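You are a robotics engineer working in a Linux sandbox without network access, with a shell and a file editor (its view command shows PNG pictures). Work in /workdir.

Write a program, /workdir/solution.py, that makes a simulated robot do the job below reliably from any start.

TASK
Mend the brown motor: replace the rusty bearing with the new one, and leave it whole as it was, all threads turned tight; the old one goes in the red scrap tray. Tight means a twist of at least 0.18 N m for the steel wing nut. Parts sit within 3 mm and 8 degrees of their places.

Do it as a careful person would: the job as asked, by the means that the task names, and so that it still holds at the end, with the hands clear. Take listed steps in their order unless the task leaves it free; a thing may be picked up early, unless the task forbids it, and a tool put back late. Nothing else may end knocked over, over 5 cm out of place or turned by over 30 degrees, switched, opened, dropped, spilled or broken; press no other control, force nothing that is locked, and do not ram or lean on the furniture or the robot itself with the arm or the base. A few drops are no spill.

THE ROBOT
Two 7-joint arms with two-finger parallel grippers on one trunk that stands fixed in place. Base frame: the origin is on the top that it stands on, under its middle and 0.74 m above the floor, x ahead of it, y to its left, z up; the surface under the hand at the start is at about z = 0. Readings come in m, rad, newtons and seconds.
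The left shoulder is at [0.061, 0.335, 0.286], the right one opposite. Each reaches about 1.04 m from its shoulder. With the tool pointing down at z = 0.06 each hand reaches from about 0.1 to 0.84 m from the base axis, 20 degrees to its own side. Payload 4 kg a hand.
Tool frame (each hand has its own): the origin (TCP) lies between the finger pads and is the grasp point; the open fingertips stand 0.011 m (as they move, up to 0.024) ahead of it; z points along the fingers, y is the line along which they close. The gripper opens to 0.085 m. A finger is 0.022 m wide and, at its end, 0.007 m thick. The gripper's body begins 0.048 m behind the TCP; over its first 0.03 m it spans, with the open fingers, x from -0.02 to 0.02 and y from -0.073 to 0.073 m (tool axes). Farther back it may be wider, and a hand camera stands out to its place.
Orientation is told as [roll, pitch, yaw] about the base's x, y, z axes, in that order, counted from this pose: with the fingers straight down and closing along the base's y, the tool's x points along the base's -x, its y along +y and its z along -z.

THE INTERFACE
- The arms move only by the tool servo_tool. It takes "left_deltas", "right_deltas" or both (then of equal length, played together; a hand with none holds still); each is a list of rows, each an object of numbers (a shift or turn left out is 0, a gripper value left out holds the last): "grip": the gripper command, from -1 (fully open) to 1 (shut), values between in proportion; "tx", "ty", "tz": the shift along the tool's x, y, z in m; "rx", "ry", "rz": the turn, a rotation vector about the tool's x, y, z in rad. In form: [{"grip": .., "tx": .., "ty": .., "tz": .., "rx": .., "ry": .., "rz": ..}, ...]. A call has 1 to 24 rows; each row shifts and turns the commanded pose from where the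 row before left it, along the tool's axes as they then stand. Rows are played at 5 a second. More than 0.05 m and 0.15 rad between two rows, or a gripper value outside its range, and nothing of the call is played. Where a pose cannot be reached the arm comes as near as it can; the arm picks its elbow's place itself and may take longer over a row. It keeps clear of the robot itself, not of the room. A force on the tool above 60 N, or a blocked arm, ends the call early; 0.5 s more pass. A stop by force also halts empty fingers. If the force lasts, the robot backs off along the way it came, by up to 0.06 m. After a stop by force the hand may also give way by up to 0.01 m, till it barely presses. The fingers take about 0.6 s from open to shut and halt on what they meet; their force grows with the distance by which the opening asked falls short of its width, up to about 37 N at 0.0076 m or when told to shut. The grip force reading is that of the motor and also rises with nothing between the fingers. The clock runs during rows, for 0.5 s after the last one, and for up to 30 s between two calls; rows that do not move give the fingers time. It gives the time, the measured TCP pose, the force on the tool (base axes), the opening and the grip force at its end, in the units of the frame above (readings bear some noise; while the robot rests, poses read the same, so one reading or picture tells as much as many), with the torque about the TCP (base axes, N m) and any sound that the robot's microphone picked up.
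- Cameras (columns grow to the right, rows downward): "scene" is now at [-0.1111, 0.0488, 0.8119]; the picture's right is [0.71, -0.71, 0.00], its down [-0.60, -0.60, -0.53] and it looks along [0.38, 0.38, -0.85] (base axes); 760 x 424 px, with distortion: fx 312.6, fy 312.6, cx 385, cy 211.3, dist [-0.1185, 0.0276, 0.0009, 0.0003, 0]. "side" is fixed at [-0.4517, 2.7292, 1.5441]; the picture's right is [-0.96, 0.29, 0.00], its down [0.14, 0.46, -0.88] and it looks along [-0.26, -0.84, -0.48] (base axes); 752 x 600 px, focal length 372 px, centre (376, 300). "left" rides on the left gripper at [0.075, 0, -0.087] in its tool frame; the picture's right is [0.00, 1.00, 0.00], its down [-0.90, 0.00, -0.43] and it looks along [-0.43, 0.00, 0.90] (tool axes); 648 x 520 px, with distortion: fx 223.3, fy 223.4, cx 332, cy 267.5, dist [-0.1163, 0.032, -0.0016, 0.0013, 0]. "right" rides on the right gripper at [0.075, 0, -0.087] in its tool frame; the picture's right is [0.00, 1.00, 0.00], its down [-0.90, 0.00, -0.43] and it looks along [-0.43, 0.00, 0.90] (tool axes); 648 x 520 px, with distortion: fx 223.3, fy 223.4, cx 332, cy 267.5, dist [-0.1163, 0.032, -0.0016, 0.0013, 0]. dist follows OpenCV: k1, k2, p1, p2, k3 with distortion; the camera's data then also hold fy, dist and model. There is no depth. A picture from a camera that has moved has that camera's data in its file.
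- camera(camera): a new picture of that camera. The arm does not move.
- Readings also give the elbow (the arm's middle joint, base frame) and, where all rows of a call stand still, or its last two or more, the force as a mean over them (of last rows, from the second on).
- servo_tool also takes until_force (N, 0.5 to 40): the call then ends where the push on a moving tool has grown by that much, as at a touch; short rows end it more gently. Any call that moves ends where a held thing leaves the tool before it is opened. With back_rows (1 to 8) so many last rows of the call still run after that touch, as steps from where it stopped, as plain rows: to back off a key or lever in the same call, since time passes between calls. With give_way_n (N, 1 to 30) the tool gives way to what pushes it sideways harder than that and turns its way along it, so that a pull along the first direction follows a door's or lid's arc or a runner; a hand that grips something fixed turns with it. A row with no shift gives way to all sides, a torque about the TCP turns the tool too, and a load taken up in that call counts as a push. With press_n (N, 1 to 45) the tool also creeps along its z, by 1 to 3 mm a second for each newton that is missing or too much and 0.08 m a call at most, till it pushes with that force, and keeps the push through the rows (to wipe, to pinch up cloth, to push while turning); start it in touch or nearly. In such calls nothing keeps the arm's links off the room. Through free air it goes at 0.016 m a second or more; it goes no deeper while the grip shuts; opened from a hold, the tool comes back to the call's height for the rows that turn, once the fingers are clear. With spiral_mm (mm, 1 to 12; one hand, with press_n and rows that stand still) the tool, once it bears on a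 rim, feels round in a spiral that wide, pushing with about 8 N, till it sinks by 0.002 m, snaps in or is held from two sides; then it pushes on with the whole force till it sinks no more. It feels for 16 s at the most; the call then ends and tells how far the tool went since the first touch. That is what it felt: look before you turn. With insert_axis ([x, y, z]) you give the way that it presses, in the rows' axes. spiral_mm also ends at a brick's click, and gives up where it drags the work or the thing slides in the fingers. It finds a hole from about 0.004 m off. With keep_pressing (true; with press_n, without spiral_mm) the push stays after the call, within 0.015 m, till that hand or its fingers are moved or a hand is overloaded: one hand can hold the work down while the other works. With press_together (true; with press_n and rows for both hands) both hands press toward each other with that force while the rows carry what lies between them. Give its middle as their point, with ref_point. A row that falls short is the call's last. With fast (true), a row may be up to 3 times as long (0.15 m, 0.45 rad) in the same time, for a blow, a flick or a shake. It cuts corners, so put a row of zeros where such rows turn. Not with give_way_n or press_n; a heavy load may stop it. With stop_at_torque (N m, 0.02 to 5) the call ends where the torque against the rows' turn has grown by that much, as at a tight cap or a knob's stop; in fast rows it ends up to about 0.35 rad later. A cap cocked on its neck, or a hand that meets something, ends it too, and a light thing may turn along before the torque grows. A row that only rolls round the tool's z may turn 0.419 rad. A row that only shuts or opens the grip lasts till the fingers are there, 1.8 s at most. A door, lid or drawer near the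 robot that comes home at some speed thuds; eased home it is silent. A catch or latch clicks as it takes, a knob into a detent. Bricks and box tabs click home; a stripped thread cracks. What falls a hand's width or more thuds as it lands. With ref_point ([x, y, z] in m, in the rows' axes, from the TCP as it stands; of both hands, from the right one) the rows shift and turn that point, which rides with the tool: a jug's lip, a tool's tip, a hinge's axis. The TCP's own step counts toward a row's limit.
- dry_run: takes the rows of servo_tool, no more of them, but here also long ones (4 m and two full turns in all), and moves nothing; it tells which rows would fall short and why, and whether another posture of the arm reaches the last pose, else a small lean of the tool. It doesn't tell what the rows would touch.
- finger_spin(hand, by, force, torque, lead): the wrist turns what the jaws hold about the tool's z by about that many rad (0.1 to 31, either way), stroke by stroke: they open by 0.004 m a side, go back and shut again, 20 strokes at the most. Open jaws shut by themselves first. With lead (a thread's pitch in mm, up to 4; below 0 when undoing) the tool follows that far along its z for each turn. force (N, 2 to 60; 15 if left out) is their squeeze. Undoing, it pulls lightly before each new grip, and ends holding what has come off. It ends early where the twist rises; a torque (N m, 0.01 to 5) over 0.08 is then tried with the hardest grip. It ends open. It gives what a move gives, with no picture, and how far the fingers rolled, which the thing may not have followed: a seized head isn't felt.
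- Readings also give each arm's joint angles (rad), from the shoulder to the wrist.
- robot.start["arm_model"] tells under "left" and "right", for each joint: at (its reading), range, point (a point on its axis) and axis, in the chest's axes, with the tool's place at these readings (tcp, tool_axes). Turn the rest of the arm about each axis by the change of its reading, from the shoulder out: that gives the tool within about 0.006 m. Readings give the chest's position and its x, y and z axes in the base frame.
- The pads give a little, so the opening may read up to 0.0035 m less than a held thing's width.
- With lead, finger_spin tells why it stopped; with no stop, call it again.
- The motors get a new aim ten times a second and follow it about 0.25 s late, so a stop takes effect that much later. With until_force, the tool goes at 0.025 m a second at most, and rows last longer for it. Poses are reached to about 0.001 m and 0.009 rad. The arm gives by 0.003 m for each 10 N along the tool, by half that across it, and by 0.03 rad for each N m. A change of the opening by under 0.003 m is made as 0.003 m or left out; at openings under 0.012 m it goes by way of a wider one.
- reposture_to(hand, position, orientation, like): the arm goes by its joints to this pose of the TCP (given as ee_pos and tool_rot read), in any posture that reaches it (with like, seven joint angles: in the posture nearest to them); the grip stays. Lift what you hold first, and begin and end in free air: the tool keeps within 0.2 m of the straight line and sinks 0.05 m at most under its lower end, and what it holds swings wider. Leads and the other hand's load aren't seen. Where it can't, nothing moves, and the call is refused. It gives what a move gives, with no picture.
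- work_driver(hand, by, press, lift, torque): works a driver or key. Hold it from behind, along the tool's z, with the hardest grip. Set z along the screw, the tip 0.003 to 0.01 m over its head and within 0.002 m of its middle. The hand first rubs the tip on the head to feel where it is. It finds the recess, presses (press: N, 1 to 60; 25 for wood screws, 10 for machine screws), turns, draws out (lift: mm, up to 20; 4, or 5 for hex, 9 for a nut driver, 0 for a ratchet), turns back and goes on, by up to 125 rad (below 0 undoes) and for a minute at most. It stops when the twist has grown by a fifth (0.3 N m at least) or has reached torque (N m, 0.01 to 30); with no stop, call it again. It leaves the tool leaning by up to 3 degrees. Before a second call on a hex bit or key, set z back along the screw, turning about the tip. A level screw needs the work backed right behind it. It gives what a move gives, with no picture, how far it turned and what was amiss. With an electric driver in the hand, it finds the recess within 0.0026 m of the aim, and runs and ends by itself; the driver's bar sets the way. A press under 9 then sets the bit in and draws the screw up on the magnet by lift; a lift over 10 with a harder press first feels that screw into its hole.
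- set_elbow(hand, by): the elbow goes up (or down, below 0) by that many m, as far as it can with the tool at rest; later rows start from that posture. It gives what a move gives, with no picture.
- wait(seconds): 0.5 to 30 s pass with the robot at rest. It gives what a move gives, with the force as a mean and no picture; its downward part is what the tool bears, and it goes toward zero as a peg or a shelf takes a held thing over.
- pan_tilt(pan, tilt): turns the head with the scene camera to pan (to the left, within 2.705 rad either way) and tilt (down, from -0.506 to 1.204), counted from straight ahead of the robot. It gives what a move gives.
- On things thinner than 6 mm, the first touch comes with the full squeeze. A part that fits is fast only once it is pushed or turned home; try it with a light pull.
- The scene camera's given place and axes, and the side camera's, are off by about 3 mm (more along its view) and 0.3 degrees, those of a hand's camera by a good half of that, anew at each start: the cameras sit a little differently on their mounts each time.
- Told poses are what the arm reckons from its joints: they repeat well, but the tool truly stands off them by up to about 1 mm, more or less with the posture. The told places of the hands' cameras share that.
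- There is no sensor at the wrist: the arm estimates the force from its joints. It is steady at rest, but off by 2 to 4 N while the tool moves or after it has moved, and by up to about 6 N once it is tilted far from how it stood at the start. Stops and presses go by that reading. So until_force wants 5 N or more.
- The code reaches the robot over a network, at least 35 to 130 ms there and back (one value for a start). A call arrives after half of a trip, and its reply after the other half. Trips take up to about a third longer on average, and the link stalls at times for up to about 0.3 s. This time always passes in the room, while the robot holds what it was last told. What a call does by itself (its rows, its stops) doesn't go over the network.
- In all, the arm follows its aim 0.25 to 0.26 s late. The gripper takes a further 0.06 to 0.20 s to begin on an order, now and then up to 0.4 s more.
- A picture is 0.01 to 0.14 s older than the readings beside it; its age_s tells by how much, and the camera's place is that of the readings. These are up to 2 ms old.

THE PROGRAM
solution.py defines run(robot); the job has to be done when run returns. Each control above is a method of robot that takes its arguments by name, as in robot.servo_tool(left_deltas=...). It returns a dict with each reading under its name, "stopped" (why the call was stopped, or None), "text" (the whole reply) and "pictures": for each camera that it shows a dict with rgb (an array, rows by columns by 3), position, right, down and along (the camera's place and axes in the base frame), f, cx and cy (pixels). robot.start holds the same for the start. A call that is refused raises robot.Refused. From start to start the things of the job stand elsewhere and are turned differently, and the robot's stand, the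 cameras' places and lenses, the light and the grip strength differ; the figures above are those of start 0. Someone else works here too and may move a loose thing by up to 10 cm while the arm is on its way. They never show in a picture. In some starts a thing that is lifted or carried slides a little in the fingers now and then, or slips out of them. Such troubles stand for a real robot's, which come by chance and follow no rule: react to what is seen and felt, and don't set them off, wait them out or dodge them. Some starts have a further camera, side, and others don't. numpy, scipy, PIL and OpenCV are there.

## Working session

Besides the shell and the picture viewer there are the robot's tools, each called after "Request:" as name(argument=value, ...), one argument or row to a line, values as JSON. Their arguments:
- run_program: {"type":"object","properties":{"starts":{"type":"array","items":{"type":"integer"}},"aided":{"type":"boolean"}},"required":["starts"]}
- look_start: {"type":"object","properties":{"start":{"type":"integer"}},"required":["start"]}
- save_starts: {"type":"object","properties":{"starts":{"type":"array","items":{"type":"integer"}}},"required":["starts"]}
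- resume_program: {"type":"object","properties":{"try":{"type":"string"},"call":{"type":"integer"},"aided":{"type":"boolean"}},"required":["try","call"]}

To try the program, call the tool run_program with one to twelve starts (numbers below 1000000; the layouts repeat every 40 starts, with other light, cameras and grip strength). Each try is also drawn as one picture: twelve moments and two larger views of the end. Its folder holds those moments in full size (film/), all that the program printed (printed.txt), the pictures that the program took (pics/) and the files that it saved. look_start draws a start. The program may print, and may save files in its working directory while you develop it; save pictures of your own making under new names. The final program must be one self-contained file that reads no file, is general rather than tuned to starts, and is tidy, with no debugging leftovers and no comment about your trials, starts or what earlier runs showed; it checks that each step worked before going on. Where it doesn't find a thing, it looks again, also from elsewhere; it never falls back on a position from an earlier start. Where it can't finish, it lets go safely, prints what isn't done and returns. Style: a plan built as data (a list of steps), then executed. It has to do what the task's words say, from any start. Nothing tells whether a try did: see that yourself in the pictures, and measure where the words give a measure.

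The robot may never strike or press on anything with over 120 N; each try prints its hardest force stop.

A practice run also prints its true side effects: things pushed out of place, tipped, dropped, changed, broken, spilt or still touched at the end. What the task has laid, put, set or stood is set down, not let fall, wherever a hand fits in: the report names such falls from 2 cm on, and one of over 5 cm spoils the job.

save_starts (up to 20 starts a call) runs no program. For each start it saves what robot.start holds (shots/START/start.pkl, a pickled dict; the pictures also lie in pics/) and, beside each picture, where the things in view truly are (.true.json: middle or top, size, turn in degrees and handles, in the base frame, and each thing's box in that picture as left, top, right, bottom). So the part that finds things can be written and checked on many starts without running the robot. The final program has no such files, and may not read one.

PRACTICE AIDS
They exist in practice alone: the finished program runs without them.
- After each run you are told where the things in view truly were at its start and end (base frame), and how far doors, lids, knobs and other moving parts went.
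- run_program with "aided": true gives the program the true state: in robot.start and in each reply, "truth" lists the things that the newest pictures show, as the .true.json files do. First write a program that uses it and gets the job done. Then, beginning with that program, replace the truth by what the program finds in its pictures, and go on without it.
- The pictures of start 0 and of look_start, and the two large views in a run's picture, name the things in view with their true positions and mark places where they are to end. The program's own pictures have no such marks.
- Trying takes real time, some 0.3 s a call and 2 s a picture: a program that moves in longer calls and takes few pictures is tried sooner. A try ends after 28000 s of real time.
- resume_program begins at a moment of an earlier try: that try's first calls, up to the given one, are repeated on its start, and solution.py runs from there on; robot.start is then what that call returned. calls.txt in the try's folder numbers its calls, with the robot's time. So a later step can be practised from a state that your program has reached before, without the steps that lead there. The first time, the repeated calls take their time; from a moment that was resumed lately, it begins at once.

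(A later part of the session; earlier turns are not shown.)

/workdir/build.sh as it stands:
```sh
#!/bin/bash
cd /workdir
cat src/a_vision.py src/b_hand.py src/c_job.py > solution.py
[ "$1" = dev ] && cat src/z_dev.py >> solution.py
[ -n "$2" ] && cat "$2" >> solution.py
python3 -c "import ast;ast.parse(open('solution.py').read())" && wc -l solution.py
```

View /workdir/runs/035_start1022/film.png

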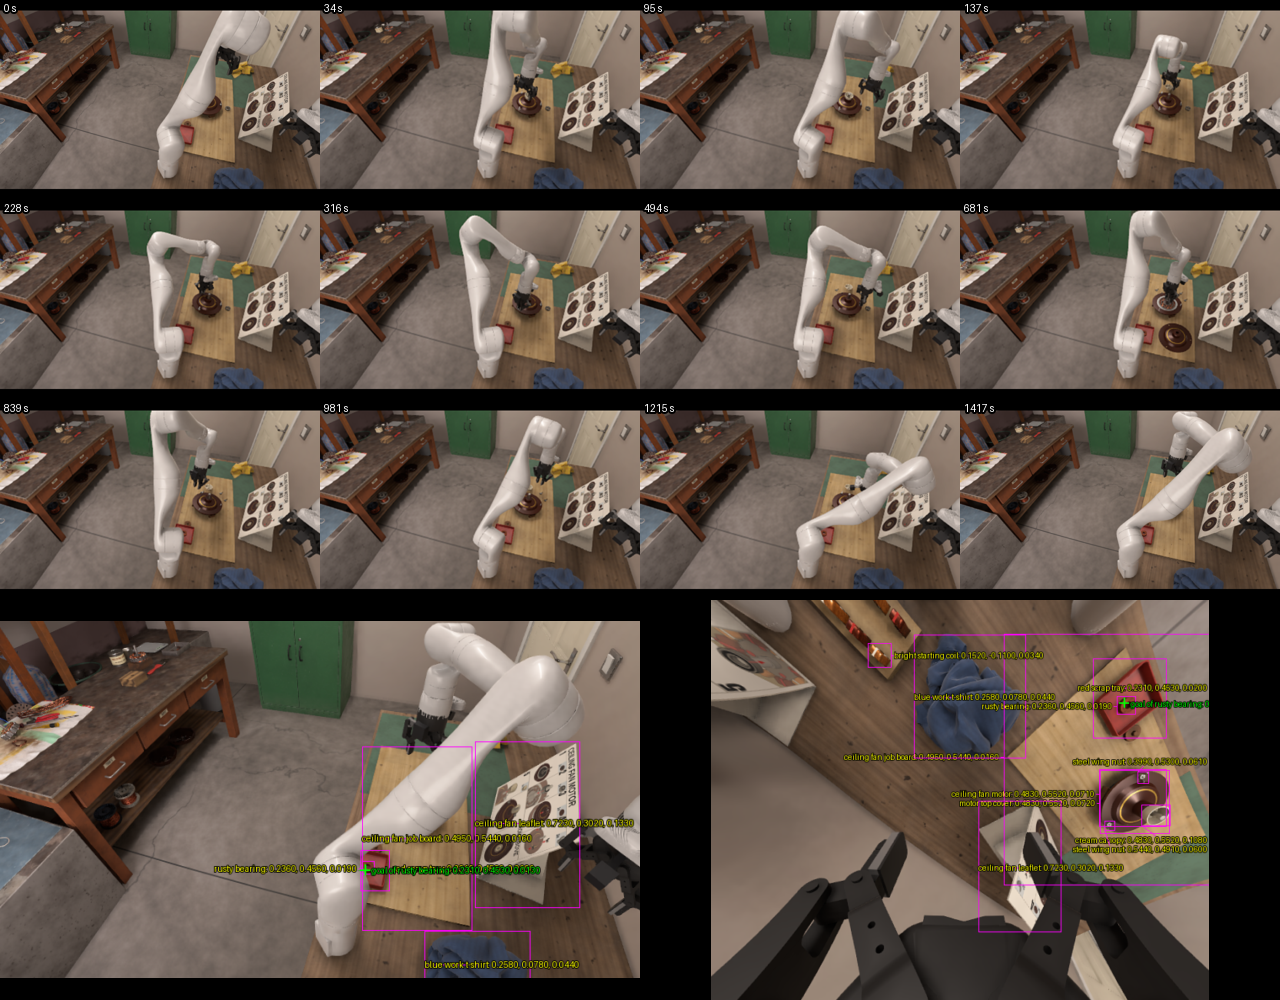

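```bash
cd /workdir; echo ------; cat src/z_dev.py; echo ------; cat lg.sh ops.sh sec.sh; cat dev/strokes.py | head -40
```

```text
------


# ================= dev logging (not part of the final program)
import builtins, pickle, time, traceback, os
_log = open('log.txt', 'w')
_state = {'n': 0, 'pic': 0, 'truth': {}, 'job': None}
def _f(x):
    if isinstance(x, Pose): return f'P({_f(x.foot)} t{np.degrees(tilt_of(x.axis * np.sign(x.axis[2]))):.1f}@{np.degrees(np.arctan2(x.axis[1], x.axis[0])):.0f} s{x.score:.2f} h{np.degrees(x.heading):.0f})'
    if isinstance(x, Part): return x.name
    if isinstance(x, Kind): return '.'
    if isinstance(x, View): return f'v{x.n}'
    if isinstance(x, np.ndarray) and x.shape == (3,): return '[' + ' '.join(f'{v*1e3:.1f}' for v in x) + ']'
    if isinstance(x, np.ndarray) and x.size > 6: return '.'
    if isinstance(x, (tuple, list)): return '(' + ' '.join(_f(v) for v in x) + ')' if len(x) < 7 and not (x and isinstance(x[0], (Band, Edge))) else '.'
    if isinstance(x, (float, np.floating)): return f'{x:.4f}'
    if callable(x): return '.'
    return str(x)
def log(*a): builtins.print(*a, file=_log, flush=True)
def print(*a):
    log('!!', *a); builtins.print(*[str(x)[:110] for x in a])
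class _Proxy:
    def __init__(s, r): s.r = r; s.start = r.start; s.Refused = r.Refused; s.note(r.start)
    def note(s, rep):
        out = []
        tcp = np.array(rep['left_ee_pos'])
        for i, t in enumerate(rep.get('truth') or []):
            if 'centre' not in t or 'tilt' not in t or 'board' in t['name'] or 'coil' in t['name'] or 'shirt' in t['name']: continue
            c = np.array(t['centre']); key = t['name']
            L = _state['truth'].setdefault(key, [])
            if key == 'steel wing nut' and len(L) < 3 and all(np.linalg.norm(c - o[0]) > 0.03 for o in L) or not L:
                L.append([c, t['tilt'], c - tcp, t['yaw']]); continue
            o = min(L, key=lambda o: min(np.linalg.norm(c - o[0]), np.linalg.norm(c - tcp - o[2]) + 0.001))
            moved = np.abs(c - o[0]).max() > 0.0011 or abs(t['tilt'] - o[1]) > 1.5
            relm = np.abs(c - tcp - o[2]).max() > 0.0016 or abs(t['tilt'] - o[1]) > 1.5
            if moved and relm or ('motor' in key and 'cover' not in key and abs(t['yaw'] - o[3]) > 0.5):
                out.append(f"{key.split()[0][:3]+key.split()[-1][:3]}{_f(c)}t{t['tilt']}y{t['yaw']:.0f} rel{_f(c - tcp)}")
            if moved or abs(t['yaw'] - o[3]) > 0.5: o[0], o[1], o[3] = c, t['tilt'], t['yaw']
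            o[2] = c - tcp
        return ' T:' + ' '.join(out) if out else ''
    def __getattr__(s, name):
        def call(**kw):
            t0 = time.time()
            rep = _state['chaos'](s.r, name, kw) if 'chaos' in _state else getattr(s.r, name)(**kw)
            _state['n'] += 1
            if name == 'dry_run':
                log(f"  #{_state['n']} DRY {rep['text'][:150]!r}"); return rep
            if name == 'camera':
                _state['pic'] += 1
                h = _state['job'].hand
                rep = {**h.reading, **rep}
                pic = dict(rep['pictures'][kw['camera']], tcp=rep['left_ee_pos'], rot=rep['left_tool_rot'], opening=rep['left_opening'], truth=rep.get('truth'), mount=h.mount, gains=h.gains)
                pic['png'] = cv2.imencode('.png', pic.pop('rgb'))[1]
                pickle.dump(pic, open(f"v{_state['pic']}.pkl", 'wb'))
                log(f"  #{_state['n']} PIC v{_state['pic']}" + s.note(rep))
                return rep
            if name == 'wait' and kw['seconds'] == 0.5:
                t = s.note(rep)
                if t: log(t)
                return rep
            rows = kw.get('left_deltas', [])
            opt = ' '.join(f'{k[:6]}={v}' for k, v in kw.items() if k != 'left_deltas')
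            extra = [x[:90] for x in rep['text'].split('\n') if x and not x.startswith(('left_', 'right_', 'chest', 'head', 'time', 'pictures', 'left joints allow', 'stopped', 'truth', 'stops so far'))]
            st = rep['stopped'] or ''
            st = 'TOUCH' if 'changed by as much' in st else st[:90]
            r = rep['left_tool_rot']
            log(f"  #{_state['n']} {rep['time']:.0f}s {len(rows)}r {opt} {_f(np.array(rep['left_ee_pos']))} r{r[0]*1e3:.0f},{r[1]*1e3:.0f},{r[2]:.3f} F{rep['left_ft_force'][0]:.0f},{rep['left_ft_force'][1]:.0f},{rep['left_ft_force'][2]:.0f} M{rep['left_moment'][2]:.2f} o{rep['left_opening']*1e3:.1f} J{','.join(f'{a:.1f}' for a in np.array(rep['left_joint angles'])[[0, 1, 2, 6]])} {st} {extra or ''}" + s.note(rep))
            return rep
        return call
def _wrap(owner, name, before=False):
    fn = owner[name] if isinstance(owner, dict) else getattr(owner, name)
    def w(*a, **k):
        args = ' '.join(_f(x) for x in a if not isinstance(x, (Job, Hand)))
        if before: log(f' >{name} {args}')
        r = fn(*a, **k)
        if not before: log(f' ={name} {args} -> {_f(r)}')
        return r
    if isinstance(owner, dict): owner[name] = w
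    else: setattr(owner, name, w)
_vi = View.__init__
def _vinit(s, *a): _vi(s, *a); s.n = _state['pic']
View.__init__ = _vinit
for _n in ('fit_edges', 'best_match', 'fit_mount', 'threefold_angle', 'fit_shape', 'find_tray', 'match_leaning'): _wrap(globals(), _n)
for _n in ('free_spot', 'grip_yaw', 'comes_free', 'hemmed_in'): _wrap(Job, _n)
for _n in ('close_on', 'lay_down', 'locate', 'hold_over_shaft', 'slide_home', 'recover', 'pull_tight', 'pinch', 'stand_up', 'draw_out'): _wrap(Job, _n, True)
_wrap(Hand, 'settle', True); _wrap(Hand, 'unwind', True)
_ji = Job.__init__
def _jinit(s, robot): _ji(s, robot); _state['job'] = s
Job.__init__ = _jinit
_co = carry_out
def carry_out(robot, job, step):
    log(f"STEP {step.text} at call {_state['n']} cpu {time.process_time():.0f}")
    st = {k: v for k, v in job.__dict__.items() if k not in ('hand', 'board', 'parts', 'load', 'load_pose')}
    st.update(feet={n: p.foot for n, p in job.parts.items()}, mount=job.hand.mount, gains=job.hand.gains, easy=job.hand.easy_yaw, board=job.board and job.board.__dict__['angle'], call=_state['n'])
    pickle.dump(st, open(f'state{PLAN.index(step)}.pkl', 'wb'))
    return _co(robot, job, step)
_run = run
def run(robot):
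    t0 = time.time()
    try: _run(_Proxy(robot))
    except Exception:
        log(traceback.format_exc()); builtins.print(traceback.format_exc()[-500:])
    log('real', time.time() - t0)
------
#!/bin/bash
sed -E 's/ r \[[^]]*\]//; s/steel wing //; s/ j7 [-0-9.]+//; s/stopped in row ([0-9]+) \(left hand\): the force on the tool changed.*/TOUCH\1/' $1/log.txt | tr -d ',' | awk '/^       /{printf " |%s",$0;next}{printf "\n%s",$0}' | sed -E 's/ +/ /g' | cut -c1-330
#!/bin/bash
# ops.sh run step [lines]: the recovery operations and truth changes of a step
./sec.sh $1 "$2" 3000 400 | grep -E '^STEP|^!!|^DROP|^READY|^UNDER|>pinch|>stand_up|>draw_out|>close_on|>lay_down|T:' | sed -E 's/^  #([0-9]+) .* (o[0-9.]+) .*T:/   #\1 \2 T:/; s/^  #([0-9]+) .* T:/   #\1 T:/; s/ rel\[[^]]*\]//g; s/\.0([] ])/\1/g; s/ at call//; s/ cpu.*//; s/first wing nut/nut/; s/new bearing/brg/' | cut -c1-110 | head -${3:-40}
#!/bin/bash
# sec.sh run pattern [maxlines] : log of one step
awk -v p="$2" '/^STEP/{on=($0~p)} on' runs/$1/log.txt | cut -c1-${4:-190} | head -${3:-200}
import re,sys,glob,numpy as np
pat=re.compile(r'#(\d+) \d+s (\d+)r (.*?)\[([\d.\- ]+)\] r(\S+) F(\S+) M(\S+) o(\S+)')
for run in sys.argv[1:]:
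  for f in sorted(glob.glob(f'runs/{run}_*/log.txt')):
    step=None; out=[]
    def flush():
        if step and len(S)>5:
            P=np.array([s[0] for s in S]); F=np.array([s[1] for s in S])
            mid=(P[:-1]+P[1:])/2; 
            out.append(f"{step}:n{len(S)//2} w{(mid[-1]-mid[1])[0]:+.1f},{(mid[-1]-mid[1])[1]:+.1f} F{F[-4:,0].mean():+.0f},{F[-4:,1].mean():+.0f}")
    S=[]
    L=open(f).read().split('\n')
    for i,l in enumerate(L):
        if l.startswith('STEP') or l.startswith('!!'):
            flush(); S=[]
            if l.startswith('STEP'):
                step=('u' if 'nut off' in l else 't' if 'tight' in l else None)
            continue
        m=pat.search(l)
        if m and step and 11<float(m[8])<14:
            n=int(m[2]); p=np.array(m[4].split(),float)
            if p[2]<86 and (n>=14 or (n==8 and 'until' not in m[3])):
                S.append((p,np.array(m[6].split(','),float)))
    flush()
    print(f.split('/')[1],' | '.join(out))
```

```bash
cd /workdir
cp -r src src_bak10 && ./build.sh dev
```

```text
1726 solution.py
```

Request:
run_program(
  starts=[1022,1007,1015],
  aided=true,
)

```text
start 1022: the program ran to its end; ended at 1399 s after 710 calls; force stops 0; side effects: none; picture: runs/036_start1022/film.png
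truly, at the start (base frame, m): new bearing middle [0.599, 0.467, 0.015], turned 162.0 degrees; motor top cover middle [0.484, 0.555, 0.072], turned -135.0 degrees; cream canopy middle [0.484, 0.555, 0.108], turned -135.0 degrees; steel wing nut middle [0.546, 0.494, 0.06], turned -135.0 degrees; steel wing nut middle [0.507, 0.639, 0.06], turned -135.0 degrees; steel wing nut middle [0.401, 0.533, 0.06], turned -135.0 degrees; red scrap tray top [0.231, 0.453, 0.013], turned -45.0 degrees; ceiling fan motor middle [0.484, 0.555, 0.071], turned -135.0 degrees; blue work t-shirt middle [0.258, 0.078, 0.044], its own corners (two of the hem, then the upper outer ends) [[0.186, 0.139, 0.003], [0.278, 0.084, 0.002], [0.113, 0.047, 0.012], [0.252, 0.168, 0.001]], the middle of its top edge [0.313, -0.021, 0.004], 12% lying open; ceiling fan job board middle [0.495, 0.544, 0.016], turned -135.0 degrees; red scrap tray middle [0.231, 0.453, 0.02], turned -45.0 degrees; ceiling fan leaflet middle [0.723, 0.302, 0.133], turned -149.0 degrees; bright starting coil middle [0.152, -0.11, 0.034], turned -45.0 degrees
truly, at the end (base frame, m): new bearing middle [0.483, 0.552, 0.074], turned 164.0 degrees; motor top cover middle [0.484, 0.552, 0.072], turned -135.0 degrees; cream canopy middle [0.484, 0.552, 0.108], turned -132.0 degrees; steel wing nut middle [0.545, 0.492, 0.06], turned 135.0 degrees; steel wing nut middle [0.505, 0.636, 0.061], turned 10.0 degrees; steel wing nut middle [0.4, 0.529, 0.06], turned 141.0 degrees; rusty bearing middle [0.238, 0.456, 0.019], turned -110.0 degrees; red scrap tray top [0.231, 0.452, 0.013], turned -45.0 degrees; ceiling fan motor middle [0.483, 0.552, 0.071], turned -134.0 degrees; ceiling fan job board middle [0.495, 0.544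, 0.016], turned -135.0 degrees; blue work t-shirt middle [0.258, 0.078, 0.044], its own corners (two of the hem, then the upper outer ends) [[0.186, 0.139, 0.003], [0.278, 0.084, 0.002], [0.113, 0.047, 0.012], [0.252, 0.168, 0.001]], the middle of its top edge [0.313, -0.021, 0.004], 12% lying open; red scrap tray middle [0.231, 0.452, 0.02], turned -45.0 degrees; ceiling fan leaflet middle [0.723, 0.302, 0.133], turned -149.0 degrees; bright starting coil middle [0.152, -0.11, 0.034], turned -45.0 degrees
turn the first wing nut tight: the first wing nut jams before it is down
turn the first wing nut tight: the first wing nut jams before it is down
The motor is mended.

start 1007: the program ran to its end; ended at 1316 s after 637 calls; force stops 0; side effects: none; picture: runs/036_start1007/film.png
truly, at the start (base frame, m): new bearing middle [0.344, 0.435, 0.015], turned 0.0 degrees; motor top cover middle [0.484, 0.555, 0.072], turned -135.0 degrees; cream canopy middle [0.484, 0.555, 0.108], turned -135.0 degrees; steel wing nut middle [0.546, 0.494, 0.06], turned -135.0 degrees; steel wing nut middle [0.507, 0.639, 0.06], turned -135.0 degrees; steel wing nut middle [0.401, 0.533, 0.06], turned -135.0 degrees; red scrap tray top [0.226, 0.417, 0.013], turned -135.0 degrees; blue work t-shirt middle [0.258, 0.078, 0.044], its own corners (two of the hem, then the upper outer ends) [[0.186, 0.139, 0.003], [0.278, 0.084, 0.002], [0.113, 0.047, 0.012], [0.252, 0.168, 0.001]], the middle of its top edge [0.313, -0.021, 0.004], 12% lying open; ceiling fan motor middle [0.484, 0.555, 0.071], turned -135.0 degrees; ceiling fan job board middle [0.495, 0.544, 0.016], turned -135.0 degrees; red scrap tray middle [0.226, 0.417, 0.02], turned -135.0 degrees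; bright starting coil middle [0.152, -0.11, 0.034], turned -45.0 degrees; dark running coil middle [0.103, -0.06, 0.034], turned -45.0 degrees; dark running coil middle [0.117, -0.145, 0.034], turned -45.0 degrees; bright starting coil middle [0.067, -0.095, 0.034], turned -45.0 degrees
truly, at the end (base frame, m): new bearing middle [0.483, 0.553, 0.074], turned 0.0 degrees; motor top cover middle [0.483, 0.554, 0.072], turned -135.0 degrees; cream canopy middle [0.484, 0.553, 0.108], turned -136.0 degrees; steel wing nut middle [0.545, 0.492, 0.06], turned -42.0 degrees; steel wing nut middle [0.506, 0.637, 0.06], turned 122.0 degrees; steel wing nut middle [0.4, 0.531, 0.06], turned 136.0 degrees; rusty bearing middle [0.229, 0.417, 0.019], turned -117.0 degrees; red scrap tray top [0.226, 0.417, 0.013], turned -135.0 degrees; ceiling fan motor middle [0.484, 0.553, 0.071], turned -135.0 degrees; ceiling fan job board middle [0.495, 0.544, 0.016], turned -135.0 degrees; blue work t-shirt middle [0.258, 0.078, 0.044], its own corners (two of the hem, then the upper outer ends) [[0.186, 0.139, 0.003], [0.278, 0.084, 0.002], [0.113, 0.047, 0.012], [0.252, 0.168, 0.001]], the middle of its top edge [0.313, -0.021, 0.004], 12% lying open; red scrap tray middle [0.226, 0.417, 0.02], turned -135.0 degrees; bright starting coil middle [0.152, -0.11, 0.034], turned -45.0 degrees; ceiling fan leaflet middle [0.763, 0.348, 0.133], turned -134.0 degrees; dark running coil middle [0.103, -0.06, 0.034], turned -45.0 degrees; dark running coil middle [0.117, -0.145, 0.034], turned -45.0 degrees
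The motor is mended.

start 1015: the program ran to its end; ended at 1280 s after 624 calls; force stops 0; side effects: none; picture: runs/036_start1015/film.png
truly, at the start (base frame, m): new bearing middle [0.554, 0.414, 0.015], turned 85.0 degrees; motor top cover middle [0.449, 0.52, 0.072], turned -135.0 degrees; cream canopy middle [0.449, 0.52, 0.108], turned -135.0 degrees; steel wing nut middle [0.51, 0.458, 0.06], turned -135.0 degrees; steel wing nut middle [0.472, 0.603, 0.06], turned -135.0 degrees; steel wing nut middle [0.366, 0.497, 0.06], turned -135.0 degrees; red scrap tray top [0.29, 0.366, 0.013], turned -133.0 degrees; blue work t-shirt middle [0.222, 0.043, 0.044], its own corners (two of the hem, then the upper outer ends) [[0.151, 0.104, 0.003], [0.243, 0.049, 0.002], [0.077, 0.012, 0.012], [0.216, 0.133, 0.001]], the middle of its top edge [0.277, -0.056, 0.004], 12% lying open; ceiling fan motor middle [0.449, 0.52, 0.071], turned -135.0 degrees; ceiling fan job board middle [0.46, 0.509, 0.016], turned -135.0 degrees; bright starting coil middle [0.117, -0.145, 0.034], turned -45.0 degrees; red scrap tray middle [0.29, 0.366, 0.02], turned -133.0 degrees; dark running coil middle [0.067, -0.095, 0.034], turned -45.0 degrees; ceiling fan leaflet middle [0.681, 0.281, 0.133], turned -140.0 degrees
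truly, at the end (base frame, m): new bearing middle [0.448, 0.517, 0.074], turned 84.0 degrees; motor top cover middle [0.448, 0.517, 0.072], turned -135.0 degrees; cream canopy middle [0.449, 0.517, 0.108], turned -133.0 degrees; steel wing nut middle [0.509, 0.456, 0.06], turned 139.0 degrees; steel wing nut middle [0.471, 0.601, 0.06], turned 129.0 degrees; steel wing nut middle [0.364, 0.495, 0.06], turned 160.0 degrees; rusty bearing middle [0.297, 0.367, 0.019], turned -137.0 degrees; red scrap tray top [0.29, 0.366, 0.013], turned -133.0 degrees; ceiling fan motor middle [0.448, 0.517, 0.071], turned -135.0 degrees; ceiling fan job board middle [0.46, 0.509, 0.016], turned -135.0 degrees; blue work t-shirt middle [0.222, 0.043, 0.044], its own corners (two of the hem, then the upper outer ends) [[0.151, 0.104, 0.003], [0.243, 0.049, 0.002], [0.077, 0.012, 0.012], [0.216, 0.133, 0.001]], the middle of its top edge [0.277, -0.056, 0.004], 12% lying open; red scrap tray middle [0.29, 0.366, 0.02], turned -133.0 degrees; ceiling fan leaflet middle [0.681, 0.281, 0.133], turned -140.0 degrees; bright starting coil middle [0.117, -0.145, 0.034], turned -45.0 degrees
The motor is mended.
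```

```bash
cd /workdir && md5sum solution.py final_v1.py && ./sec.sh 036_start1022 'turn the first' 140 200 | grep -v '^ =\|PIC\|>settle'
```

```text
1df5b176c447855ff27a868ceded26b5  solution.py
67c4b75386633d8a248e0abfccab1fe2  final_v1.py
STEP turn the first wing nut tight at call 402 cpu 79
  #403 798s 1r  [506.0 637.0 140.8] r4,-1,2.979 F2,0,1 M0.27 o23.9 J-0.6,0.7,-0.1,0.7  
  #404 800s 9r  [411.6 537.8 175.7] r3,0,-2.937 F1,1,0 M0.12 o23.9 J-0.5,0.4,0.0,0.3  
  #407 804s 6r  [434.3 621.7 175.9] r3,0,-2.937 F2,-0,-2 M0.32 o23.9 J-0.6,0.5,0.0,0.5  
 >close_on first wing nut P([506.5 637.3 57.0] t0.0@81 s0.78 h81) -3.3034
  #410 806s 1r  [434.3 621.6 175.9] r3,0,-2.937 F2,-0,-2 M0.33 o23.9 J-0.6,0.5,0.0,0.5  
  #411 808s 8r  [506.7 637.3 106.5] r3,-3,2.979 F2,-0,-0 M0.29 o23.9 J-0.6,0.7,-0.0,0.7  
  #412 811s 8r until_=8 [507.2 637.2 80.8] r3,-3,2.979 F1,0,-0 M0.38 o23.9 J-0.6,0.8,-0.0,0.7  
  #413 812s 1r  [507.1 637.9 81.0] r2,-3,2.979 F3,2,0 M0.33 o12.7 J-0.6,0.8,-0.0,0.7  
  #414 814s 5r stop_a=0.33 [505.9 637.3 80.5] r4,4,1.330 F1,1,2 M0.26 o12.7 J-1.1,1.1,-1.2,1.7  
  #415 819s 15r  [506.7 636.9 81.7] r-2,-3,-1.819 F5,1,1 M0.25 o12.7 J-0.1,1.0,1.0,-0.1  
  #416 822s 8r stop_a=0.33 [506.1 639.2 80.7] r-2,-4,1.321 F2,2,1 M0.32 o12.7 J-1.2,1.1,-1.2,1.7  
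  #417 827s 15r  [506.8 638.1 80.3] r-4,-3,-1.813 F5,4,0 M0.34 o12.7 J-0.1,1.0,1.0,-0.1  
  #418 830s 8r stop_a=0.33 [505.5 638.2 79.7] r3,2,1.325 F1,2,-2 M0.51 o12.7 J-1.2,1.2,-1.2,1.7   T:ceimot[485.0 554.0 71.0]t0y-134 rel[-20.5 -84.2 -8.7]
 >pull_tight first wing nut
  #419 831s 1r  [505.5 638.2 79.7] r4,2,1.264 F0,1,-3 M0.52 o12.7 J-1.2,1.2,-1.3,1.7  
  #420 832s 1r  [505.5 638.1 79.7] r4,2,1.203 F2,1,-3 M0.44 o12.7 J-1.2,1.2,-1.3,1.8  
  #421 834s 1r  [505.8 637.5 80.5] r4,2,1.203 F1,1,1 M0.36 o23.9 J-1.2,1.2,-1.3,1.8  
  #422 835s 3r  [505.1 638.1 110.9] r4,2,1.203 F1,1,-1 M0.30 o23.9 J-1.2,1.1,-1.3,1.8  
!! turn the first wing nut tight: the first wing nut jams before it is down
 >recover 
  #424 837s 1r  [505.4 637.9 110.8] r4,2,1.203 F1,1,-1 M0.29 o35.9 J-1.2,1.1,-1.3,1.8  
  #425 838s 4r  [506.4 637.7 161.2] r2,2,1.201 F2,1,-1 M0.29 o35.9 J-1.2,1.1,-1.3,1.9  
  #426 839s 1r  [505.7 638.5 175.5] r3,2,1.201 F2,0,0 M0.26 o35.9 J-1.2,1.1,-1.3,1.9  
  #427 841s 7r  [506.4 637.6 175.7] r3,-3,-2.934 F2,0,-0 M0.34 o35.9 J-0.4,0.7,0.4,0.6  
  #428 843s 7r  [411.4 538.8 176.1] r2,-5,-2.938 F2,2,-0 M0.25 o35.9 J-0.3,0.4,0.4,0.5  
  #431 847s 6r  [433.4 621.2 175.0] r2,-5,-2.938 F1,-0,-0 M0.25 o35.9 J-0.4,0.5,0.4,0.7  
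 >close_on first wing nut P([506.0 637.2 55.7] t0.0@0 s0.79 h161) -1.9076
  #434 849s 1r  [433.4 621.2 175.0] r2,-5,-2.938 F1,-0,-1 M0.25 o23.9 J-0.4,0.5,0.4,0.7  
  #435 850s 4r  [434.2 620.4 175.5] r4,-3,-1.909 F2,-0,0 M0.23 o23.9 J0.0,0.7,1.2,0.1  
  #436 852s 6r  [505.5 637.0 104.9] r4,-5,-1.911 F2,1,1 M0.36 o23.9 J-0.1,0.9,1.0,0.0  
  #437 854s 8r until_=8 [504.9 637.2 79.4] r2,-5,-1.911 F2,1,-0 M0.35 o23.9 J-0.1,1.0,1.0,0.0  
  #438 856s 2r  [506.0 637.2 80.3] r4,-5,-1.911 F2,1,-1 M0.32 o23.9 J-0.1,1.0,1.0,0.0  
  #439 856s 1r  [506.2 637.0 80.4] r-3,-3,-1.911 F2,1,-1 M0.28 o12.7 J-0.1,1.0,1.0,0.0  
  #440 860s 8r stop_a=0.33 [505.7 639.1 79.5] r5,0,1.429 F0,3,-1 M0.40 o12.7 J-1.1,1.1,-1.2,1.6  
  #441 865s 15r  [506.2 637.9 79.2] r-2,-2,-1.712 F3,0,-0 M0.27 o12.7 J-0.1,1.0,1.0,-0.2  
  #442 870s 8r stop_a=0.33 [505.6 638.2 78.5] r5,0,1.425 F-0,1,-1 M0.19 o12.7 J-1.2,1.1,-1.2,1.6  
  #443 875s 15r  [506.1 638.1 81.0] r0,-5,-1.718 F3,-0,2 M0.31 o12.7 J-0.1,1.0,1.0,-0.2  
  #444 880s 8r stop_a=0.33 [505.3 638.2 79.8] r4,0,1.429 F3,0,1 M0.24 o12.7 J-1.2,1.1,-1.2,1.6  
  #445 884s 15r  [506.2 638.0 78.8] r0,-5,-1.716 F4,-1,-0 M0.29 o12.7 J-0.1,1.0,1.0,-0.2  
  #446 888s 8r stop_a=0.33 [505.2 638.7 78.1] r0,4,1.420 F2,-1,-0 M0.27 o12.5 J-1.2,1.2,-1.3,1.6  
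  #447 892s 15r  [505.8 638.4 77.8] r-5,-4,-1.717 F4,1,0 M0.27 o12.0 J-0.1,0.9,0.9,-0.2  
  #448 897s 8r stop_a=0.33 [505.0 638.3 77.1] r2,0,1.430 F3,-0,-2 M0.49 o12.0 J-1.1,1.0,-1.0,1.7  
 >pull_tight first wing nut
  #449 898s 1r  [505.0 638.3 77.1] r2,0,1.368 F2,1,-3 M0.34 o12.0 J-1.1,1.0,-1.0,1.8  
  #450 899s 1r  [505.0 638.3 77.1] r1,0,1.306 F2,1,-3 M0.40 o12.0 J-1.1,1.0,-1.0,1.8  
  #451 900s 1r  [505.0 638.3 77.1] r2,0,1.252 F2,1,-2 M0.41 o12.0 J-1.1,1.0,-1.0,1.9  
  #452 900s 1r  [505.0 638.3 77.0] r2,0,1.189 F2,1,-2 M0.39 o12.0 J-1.1,1.0,-1.0,1.9  
  #453 901s 1r  [505.0 638.3 77.0] r2,0,1.129 F2,0,-2 M0.35 o12.0 J-1.1,1.0,-1.0,2.0  
  #454 902s 1r  [505.0 638.3 77.0] r0,2,1.068 F3,0,-3 M0.40 o12.0 J-1.1,1.0,-1.0,2.0  
  #455 903s 1r  [505.0 638.3 77.0] r0,2,1.011 F1,0,-4 M0.28 o12.0 J-1.1,1.0,-1.0,2.1  
  #456 904s 1r  [505.0 638.3 77.0] r0,2,0.950 F2,0,-4 M0.32 o12.0 J-1.1,1.0,-1.0,2.1  
  #457 904s 1r  [505.0 638.3 77.0] r0,2,0.889 F2,1,-3 M0.29 o12.0 J-1.1,1.1,-1.0,2.2  
  #458 905s 1r  [505.0 638.2 77.0] r0,2,0.826 F2,1,-3 M0.36 o12.0 J-1.1,1.1,-1.1,2.3  
  #459 906s 1r  [505.0 638.2 77.0] r0,2,0.773 F2,1,-2 M0.39 o12.0 J-1.1,1.1,-1.1,2.3  
  #460 907s 1r  [505.0 638.2 77.0] r0,2,0.712 F2,-0,-2 M0.38 o12.0 J-1.1,1.1,-1.1,2.4  
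  #461 908s 1r  [505.0 638.2 77.0] r0,2,0.648 F2,1,-2 M0.35 o12.0 J-1.1,1.1,-1.1,2.4  
  #462 909s 1r  [505.0 638.2 77.0] r-2,2,0.590 F2,0,-2 M0.37 o12.0 J-1.1,1.1,-1.1,2.5  
  #463 914s 15r  [505.3 638.2 79.6] r0,-9,-2.552 F2,-0,3 M0.36 o12.0 J-0.1,1.0,1.1,0.7  
  #464 918s 6r stop_a=0.33 [505.0 639.1 79.0] r3,0,1.419 F2,-0,-1 M0.27 o12.0 J-0.9,0.9,-0.6,1.9  
  #465 923s 15r  [505.5 638.3 77.0] r0,-5,-1.721 F3,0,1 M0.20 o12.0 J-0.1,1.0,1.0,-0.2  
  #466 924s 8r stop_a=0.33 [505.1 638.2 76.8] r-3,-4,-2.630 F1,0,2 M0.30 o12.0 J-0.4,0.8,0.3,0.3 stopped in row 3 (left hand): the torque grew by the amount asked; the commanded pose is n 
 >pull_tight first wing nut
  #467 925s 1r  [505.1 638.2 76.8] r-5,-4,-2.689 F2,1,1 M0.31 o12.0 J-0.4,0.8,0.3,0.3  
  #468 926s 1r  [505.0 638.2 76.8] r-6,-3,-2.751 F2,-0,0 M0.15 o12.0 J-0.5,0.8,0.3,0.4  
  #469 927s 1r  [505.0 638.2 76.8] r-5,-3,-2.803 F2,1,-0 M0.21 o12.0 J-0.5,0.8,0.3,0.4  
  #470 928s 1r  [505.0 638.2 76.8] r-5,-3,-2.866 F2,2,0 M0.17 o12.0 J-0.5,0.8,0.2,0.5  
  #471 928s 1r  [505.0 638.2 76.8] r-5,-3,-2.924 F2,0,1 M0.32 o12.0 J-0.5,0.8,0.2,0.5  
  #472 929s 1r  [505.0 638.2 76.7] r-5,-3,-2.988 F2,-0,0 M0.37 o12.0 J-0.5,0.8,0.2,0.6  
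  #473 930s 1r  [505.0 638.2 76.7] r-6,-3,-3.046 F2,0,0 M0.42 o12.0 J-0.5,0.8,0.2,0.6  
  #474 931s 1r  [505.1 638.4 76.7] r-5,-4,-3.107 F2,0,-1 M0.50 o12.0 J-0.5,0.8,0.2,0.7  
  #475 932s 1r  [505.2 638.5 76.7] r-2,-7,3.114 F3,1,-0 M0.40 o12.0 J-0.5,0.8,0.2,0.7  
  #476 932s 1r  [505.2 638.5 76.7] r-4,-7,3.059 F2,0,0 M0.46 o12.0 J-0.5,0.8,0.1,0.8  
  #477 933s 1r  [505.3 638.9 77.1] r-3,-5,3.053 F4,1,2 M0.42 o23.9 J-0.5,0.8,0.1,0.8  
  #478 934s 2r  [505.0 638.4 106.7] r-3,-5,3.053 F2,-0,-1 M0.39 o24.4 J-0.5,0.7,0.1,0.8  
!! turn the first wing nut tight: the first wing nut jams before it is down
 >recover 
  #480 937s 1r  [505.1 638.4 106.3] r-3,-7,3.053 F2,-0,-0 M0.40 o36.4 J-0.5,0.7,0.1,0.8  
  #481 938s 4r  [505.5 638.3 157.0] r-4,-5,3.052 F2,1,-0 M0.26 o36.4 J-0.5,0.7,0.1,0.8  
  #482 939s 1r  [505.4 638.1 174.7] r-4,-5,3.052 F1,0,0 M0.09 o36.4 J-0.5,0.7,0.1,0.8  
  #483 941s 9r  [411.5 537.4 174.3] r0,-3,-2.937 F2,1,-1 M0.35 o36.4 J-0.4,0.4,0.2,0.4  
  #486 944s 6r  [432.9 620.9 174.2] r0,-3,-2.939 F1,1,0 M0.32 o36.4 J-0.5,0.5,0.2,0.6  
 >close_on first wing nut P([504.6 637.0 52.5] t0.0@0 s0.79 h105) -2.8798
  #489 947s 1r  [432.4 621.2 174.1] r0,-3,-2.939 F0,1,0 M0.28 o24.4 J-0.5,0.5,0.2,0.6  
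  #490 949s 6r  [504.7 637.0 102.9] r-2,0,-2.882 F1,1,0 M0.51 o24.4 J-0.5,0.7,0.2,0.5  
  #491 951s 8r until_=8 [505.1 637.9 79.7] r-2,0,-2.880 F2,2,4 M0.30 o23.9 J-0.5,0.8,0.2,0.5  
  #492 952s 1r  [504.3 636.9 80.8] r-2,0,-2.882 F2,2,0 M0.26 o23.9 J-0.5,0.8,0.2,0.5  
  #493 953s 1r  [503.9 638.0 80.7] r-4,0,-2.880 F1,3,-1 M0.29 o12.7 J-0.5,0.8,0.2,0.5  
  #494 956s 6r stop_a=0.33 [504.9 639.4 80.1] r4,-11,1.353 F3,5,-1 M0.42 o12.7 J-1.1,1.1,-1.2,1.7  
  #495 961s 15r  [505.3 637.3 78.6] r2,-2,-1.794 F2,1,1 M0.13 o12.7 J-0.1,1.0,1.0,-0.1  
  #496 962s 8r stop_a=0.33 [504.3 638.1 78.0] r-4,-7,-2.873 F0,0,0 M0.51 o12.7 J-0.5,0.8,0.2,0.5 stopped in row 4 (left hand): the torque grew by the amount asked; the commanded pose is n 
 >pull_tight first wing nut
  #497 963s 1r  [504.3 638.1 78.0] r-1,-5,-2.930 F1,0,0 M0.40 o12.7 J-0.5,0.8,0.2,0.5  
  #498 964s 1r  [504.3 638.2 78.0] r-2,-5,-2.993 F2,1,0 M0.57 o12.7 J-0.5,0.8,0.2,0.6  
  #499 965s 1r  [504.4 638.1 78.1] r-2,-5,-2.993 F2,0,1 M0.52 o23.9 J-0.5,0.8,0.2,0.6  
  #500 966s 3r  [504.6 637.4 108.7] r-4,-5,-2.993 F3,1,-1 M0.36 o23.9 J-0.5,0.7,0.2,0.6  
```

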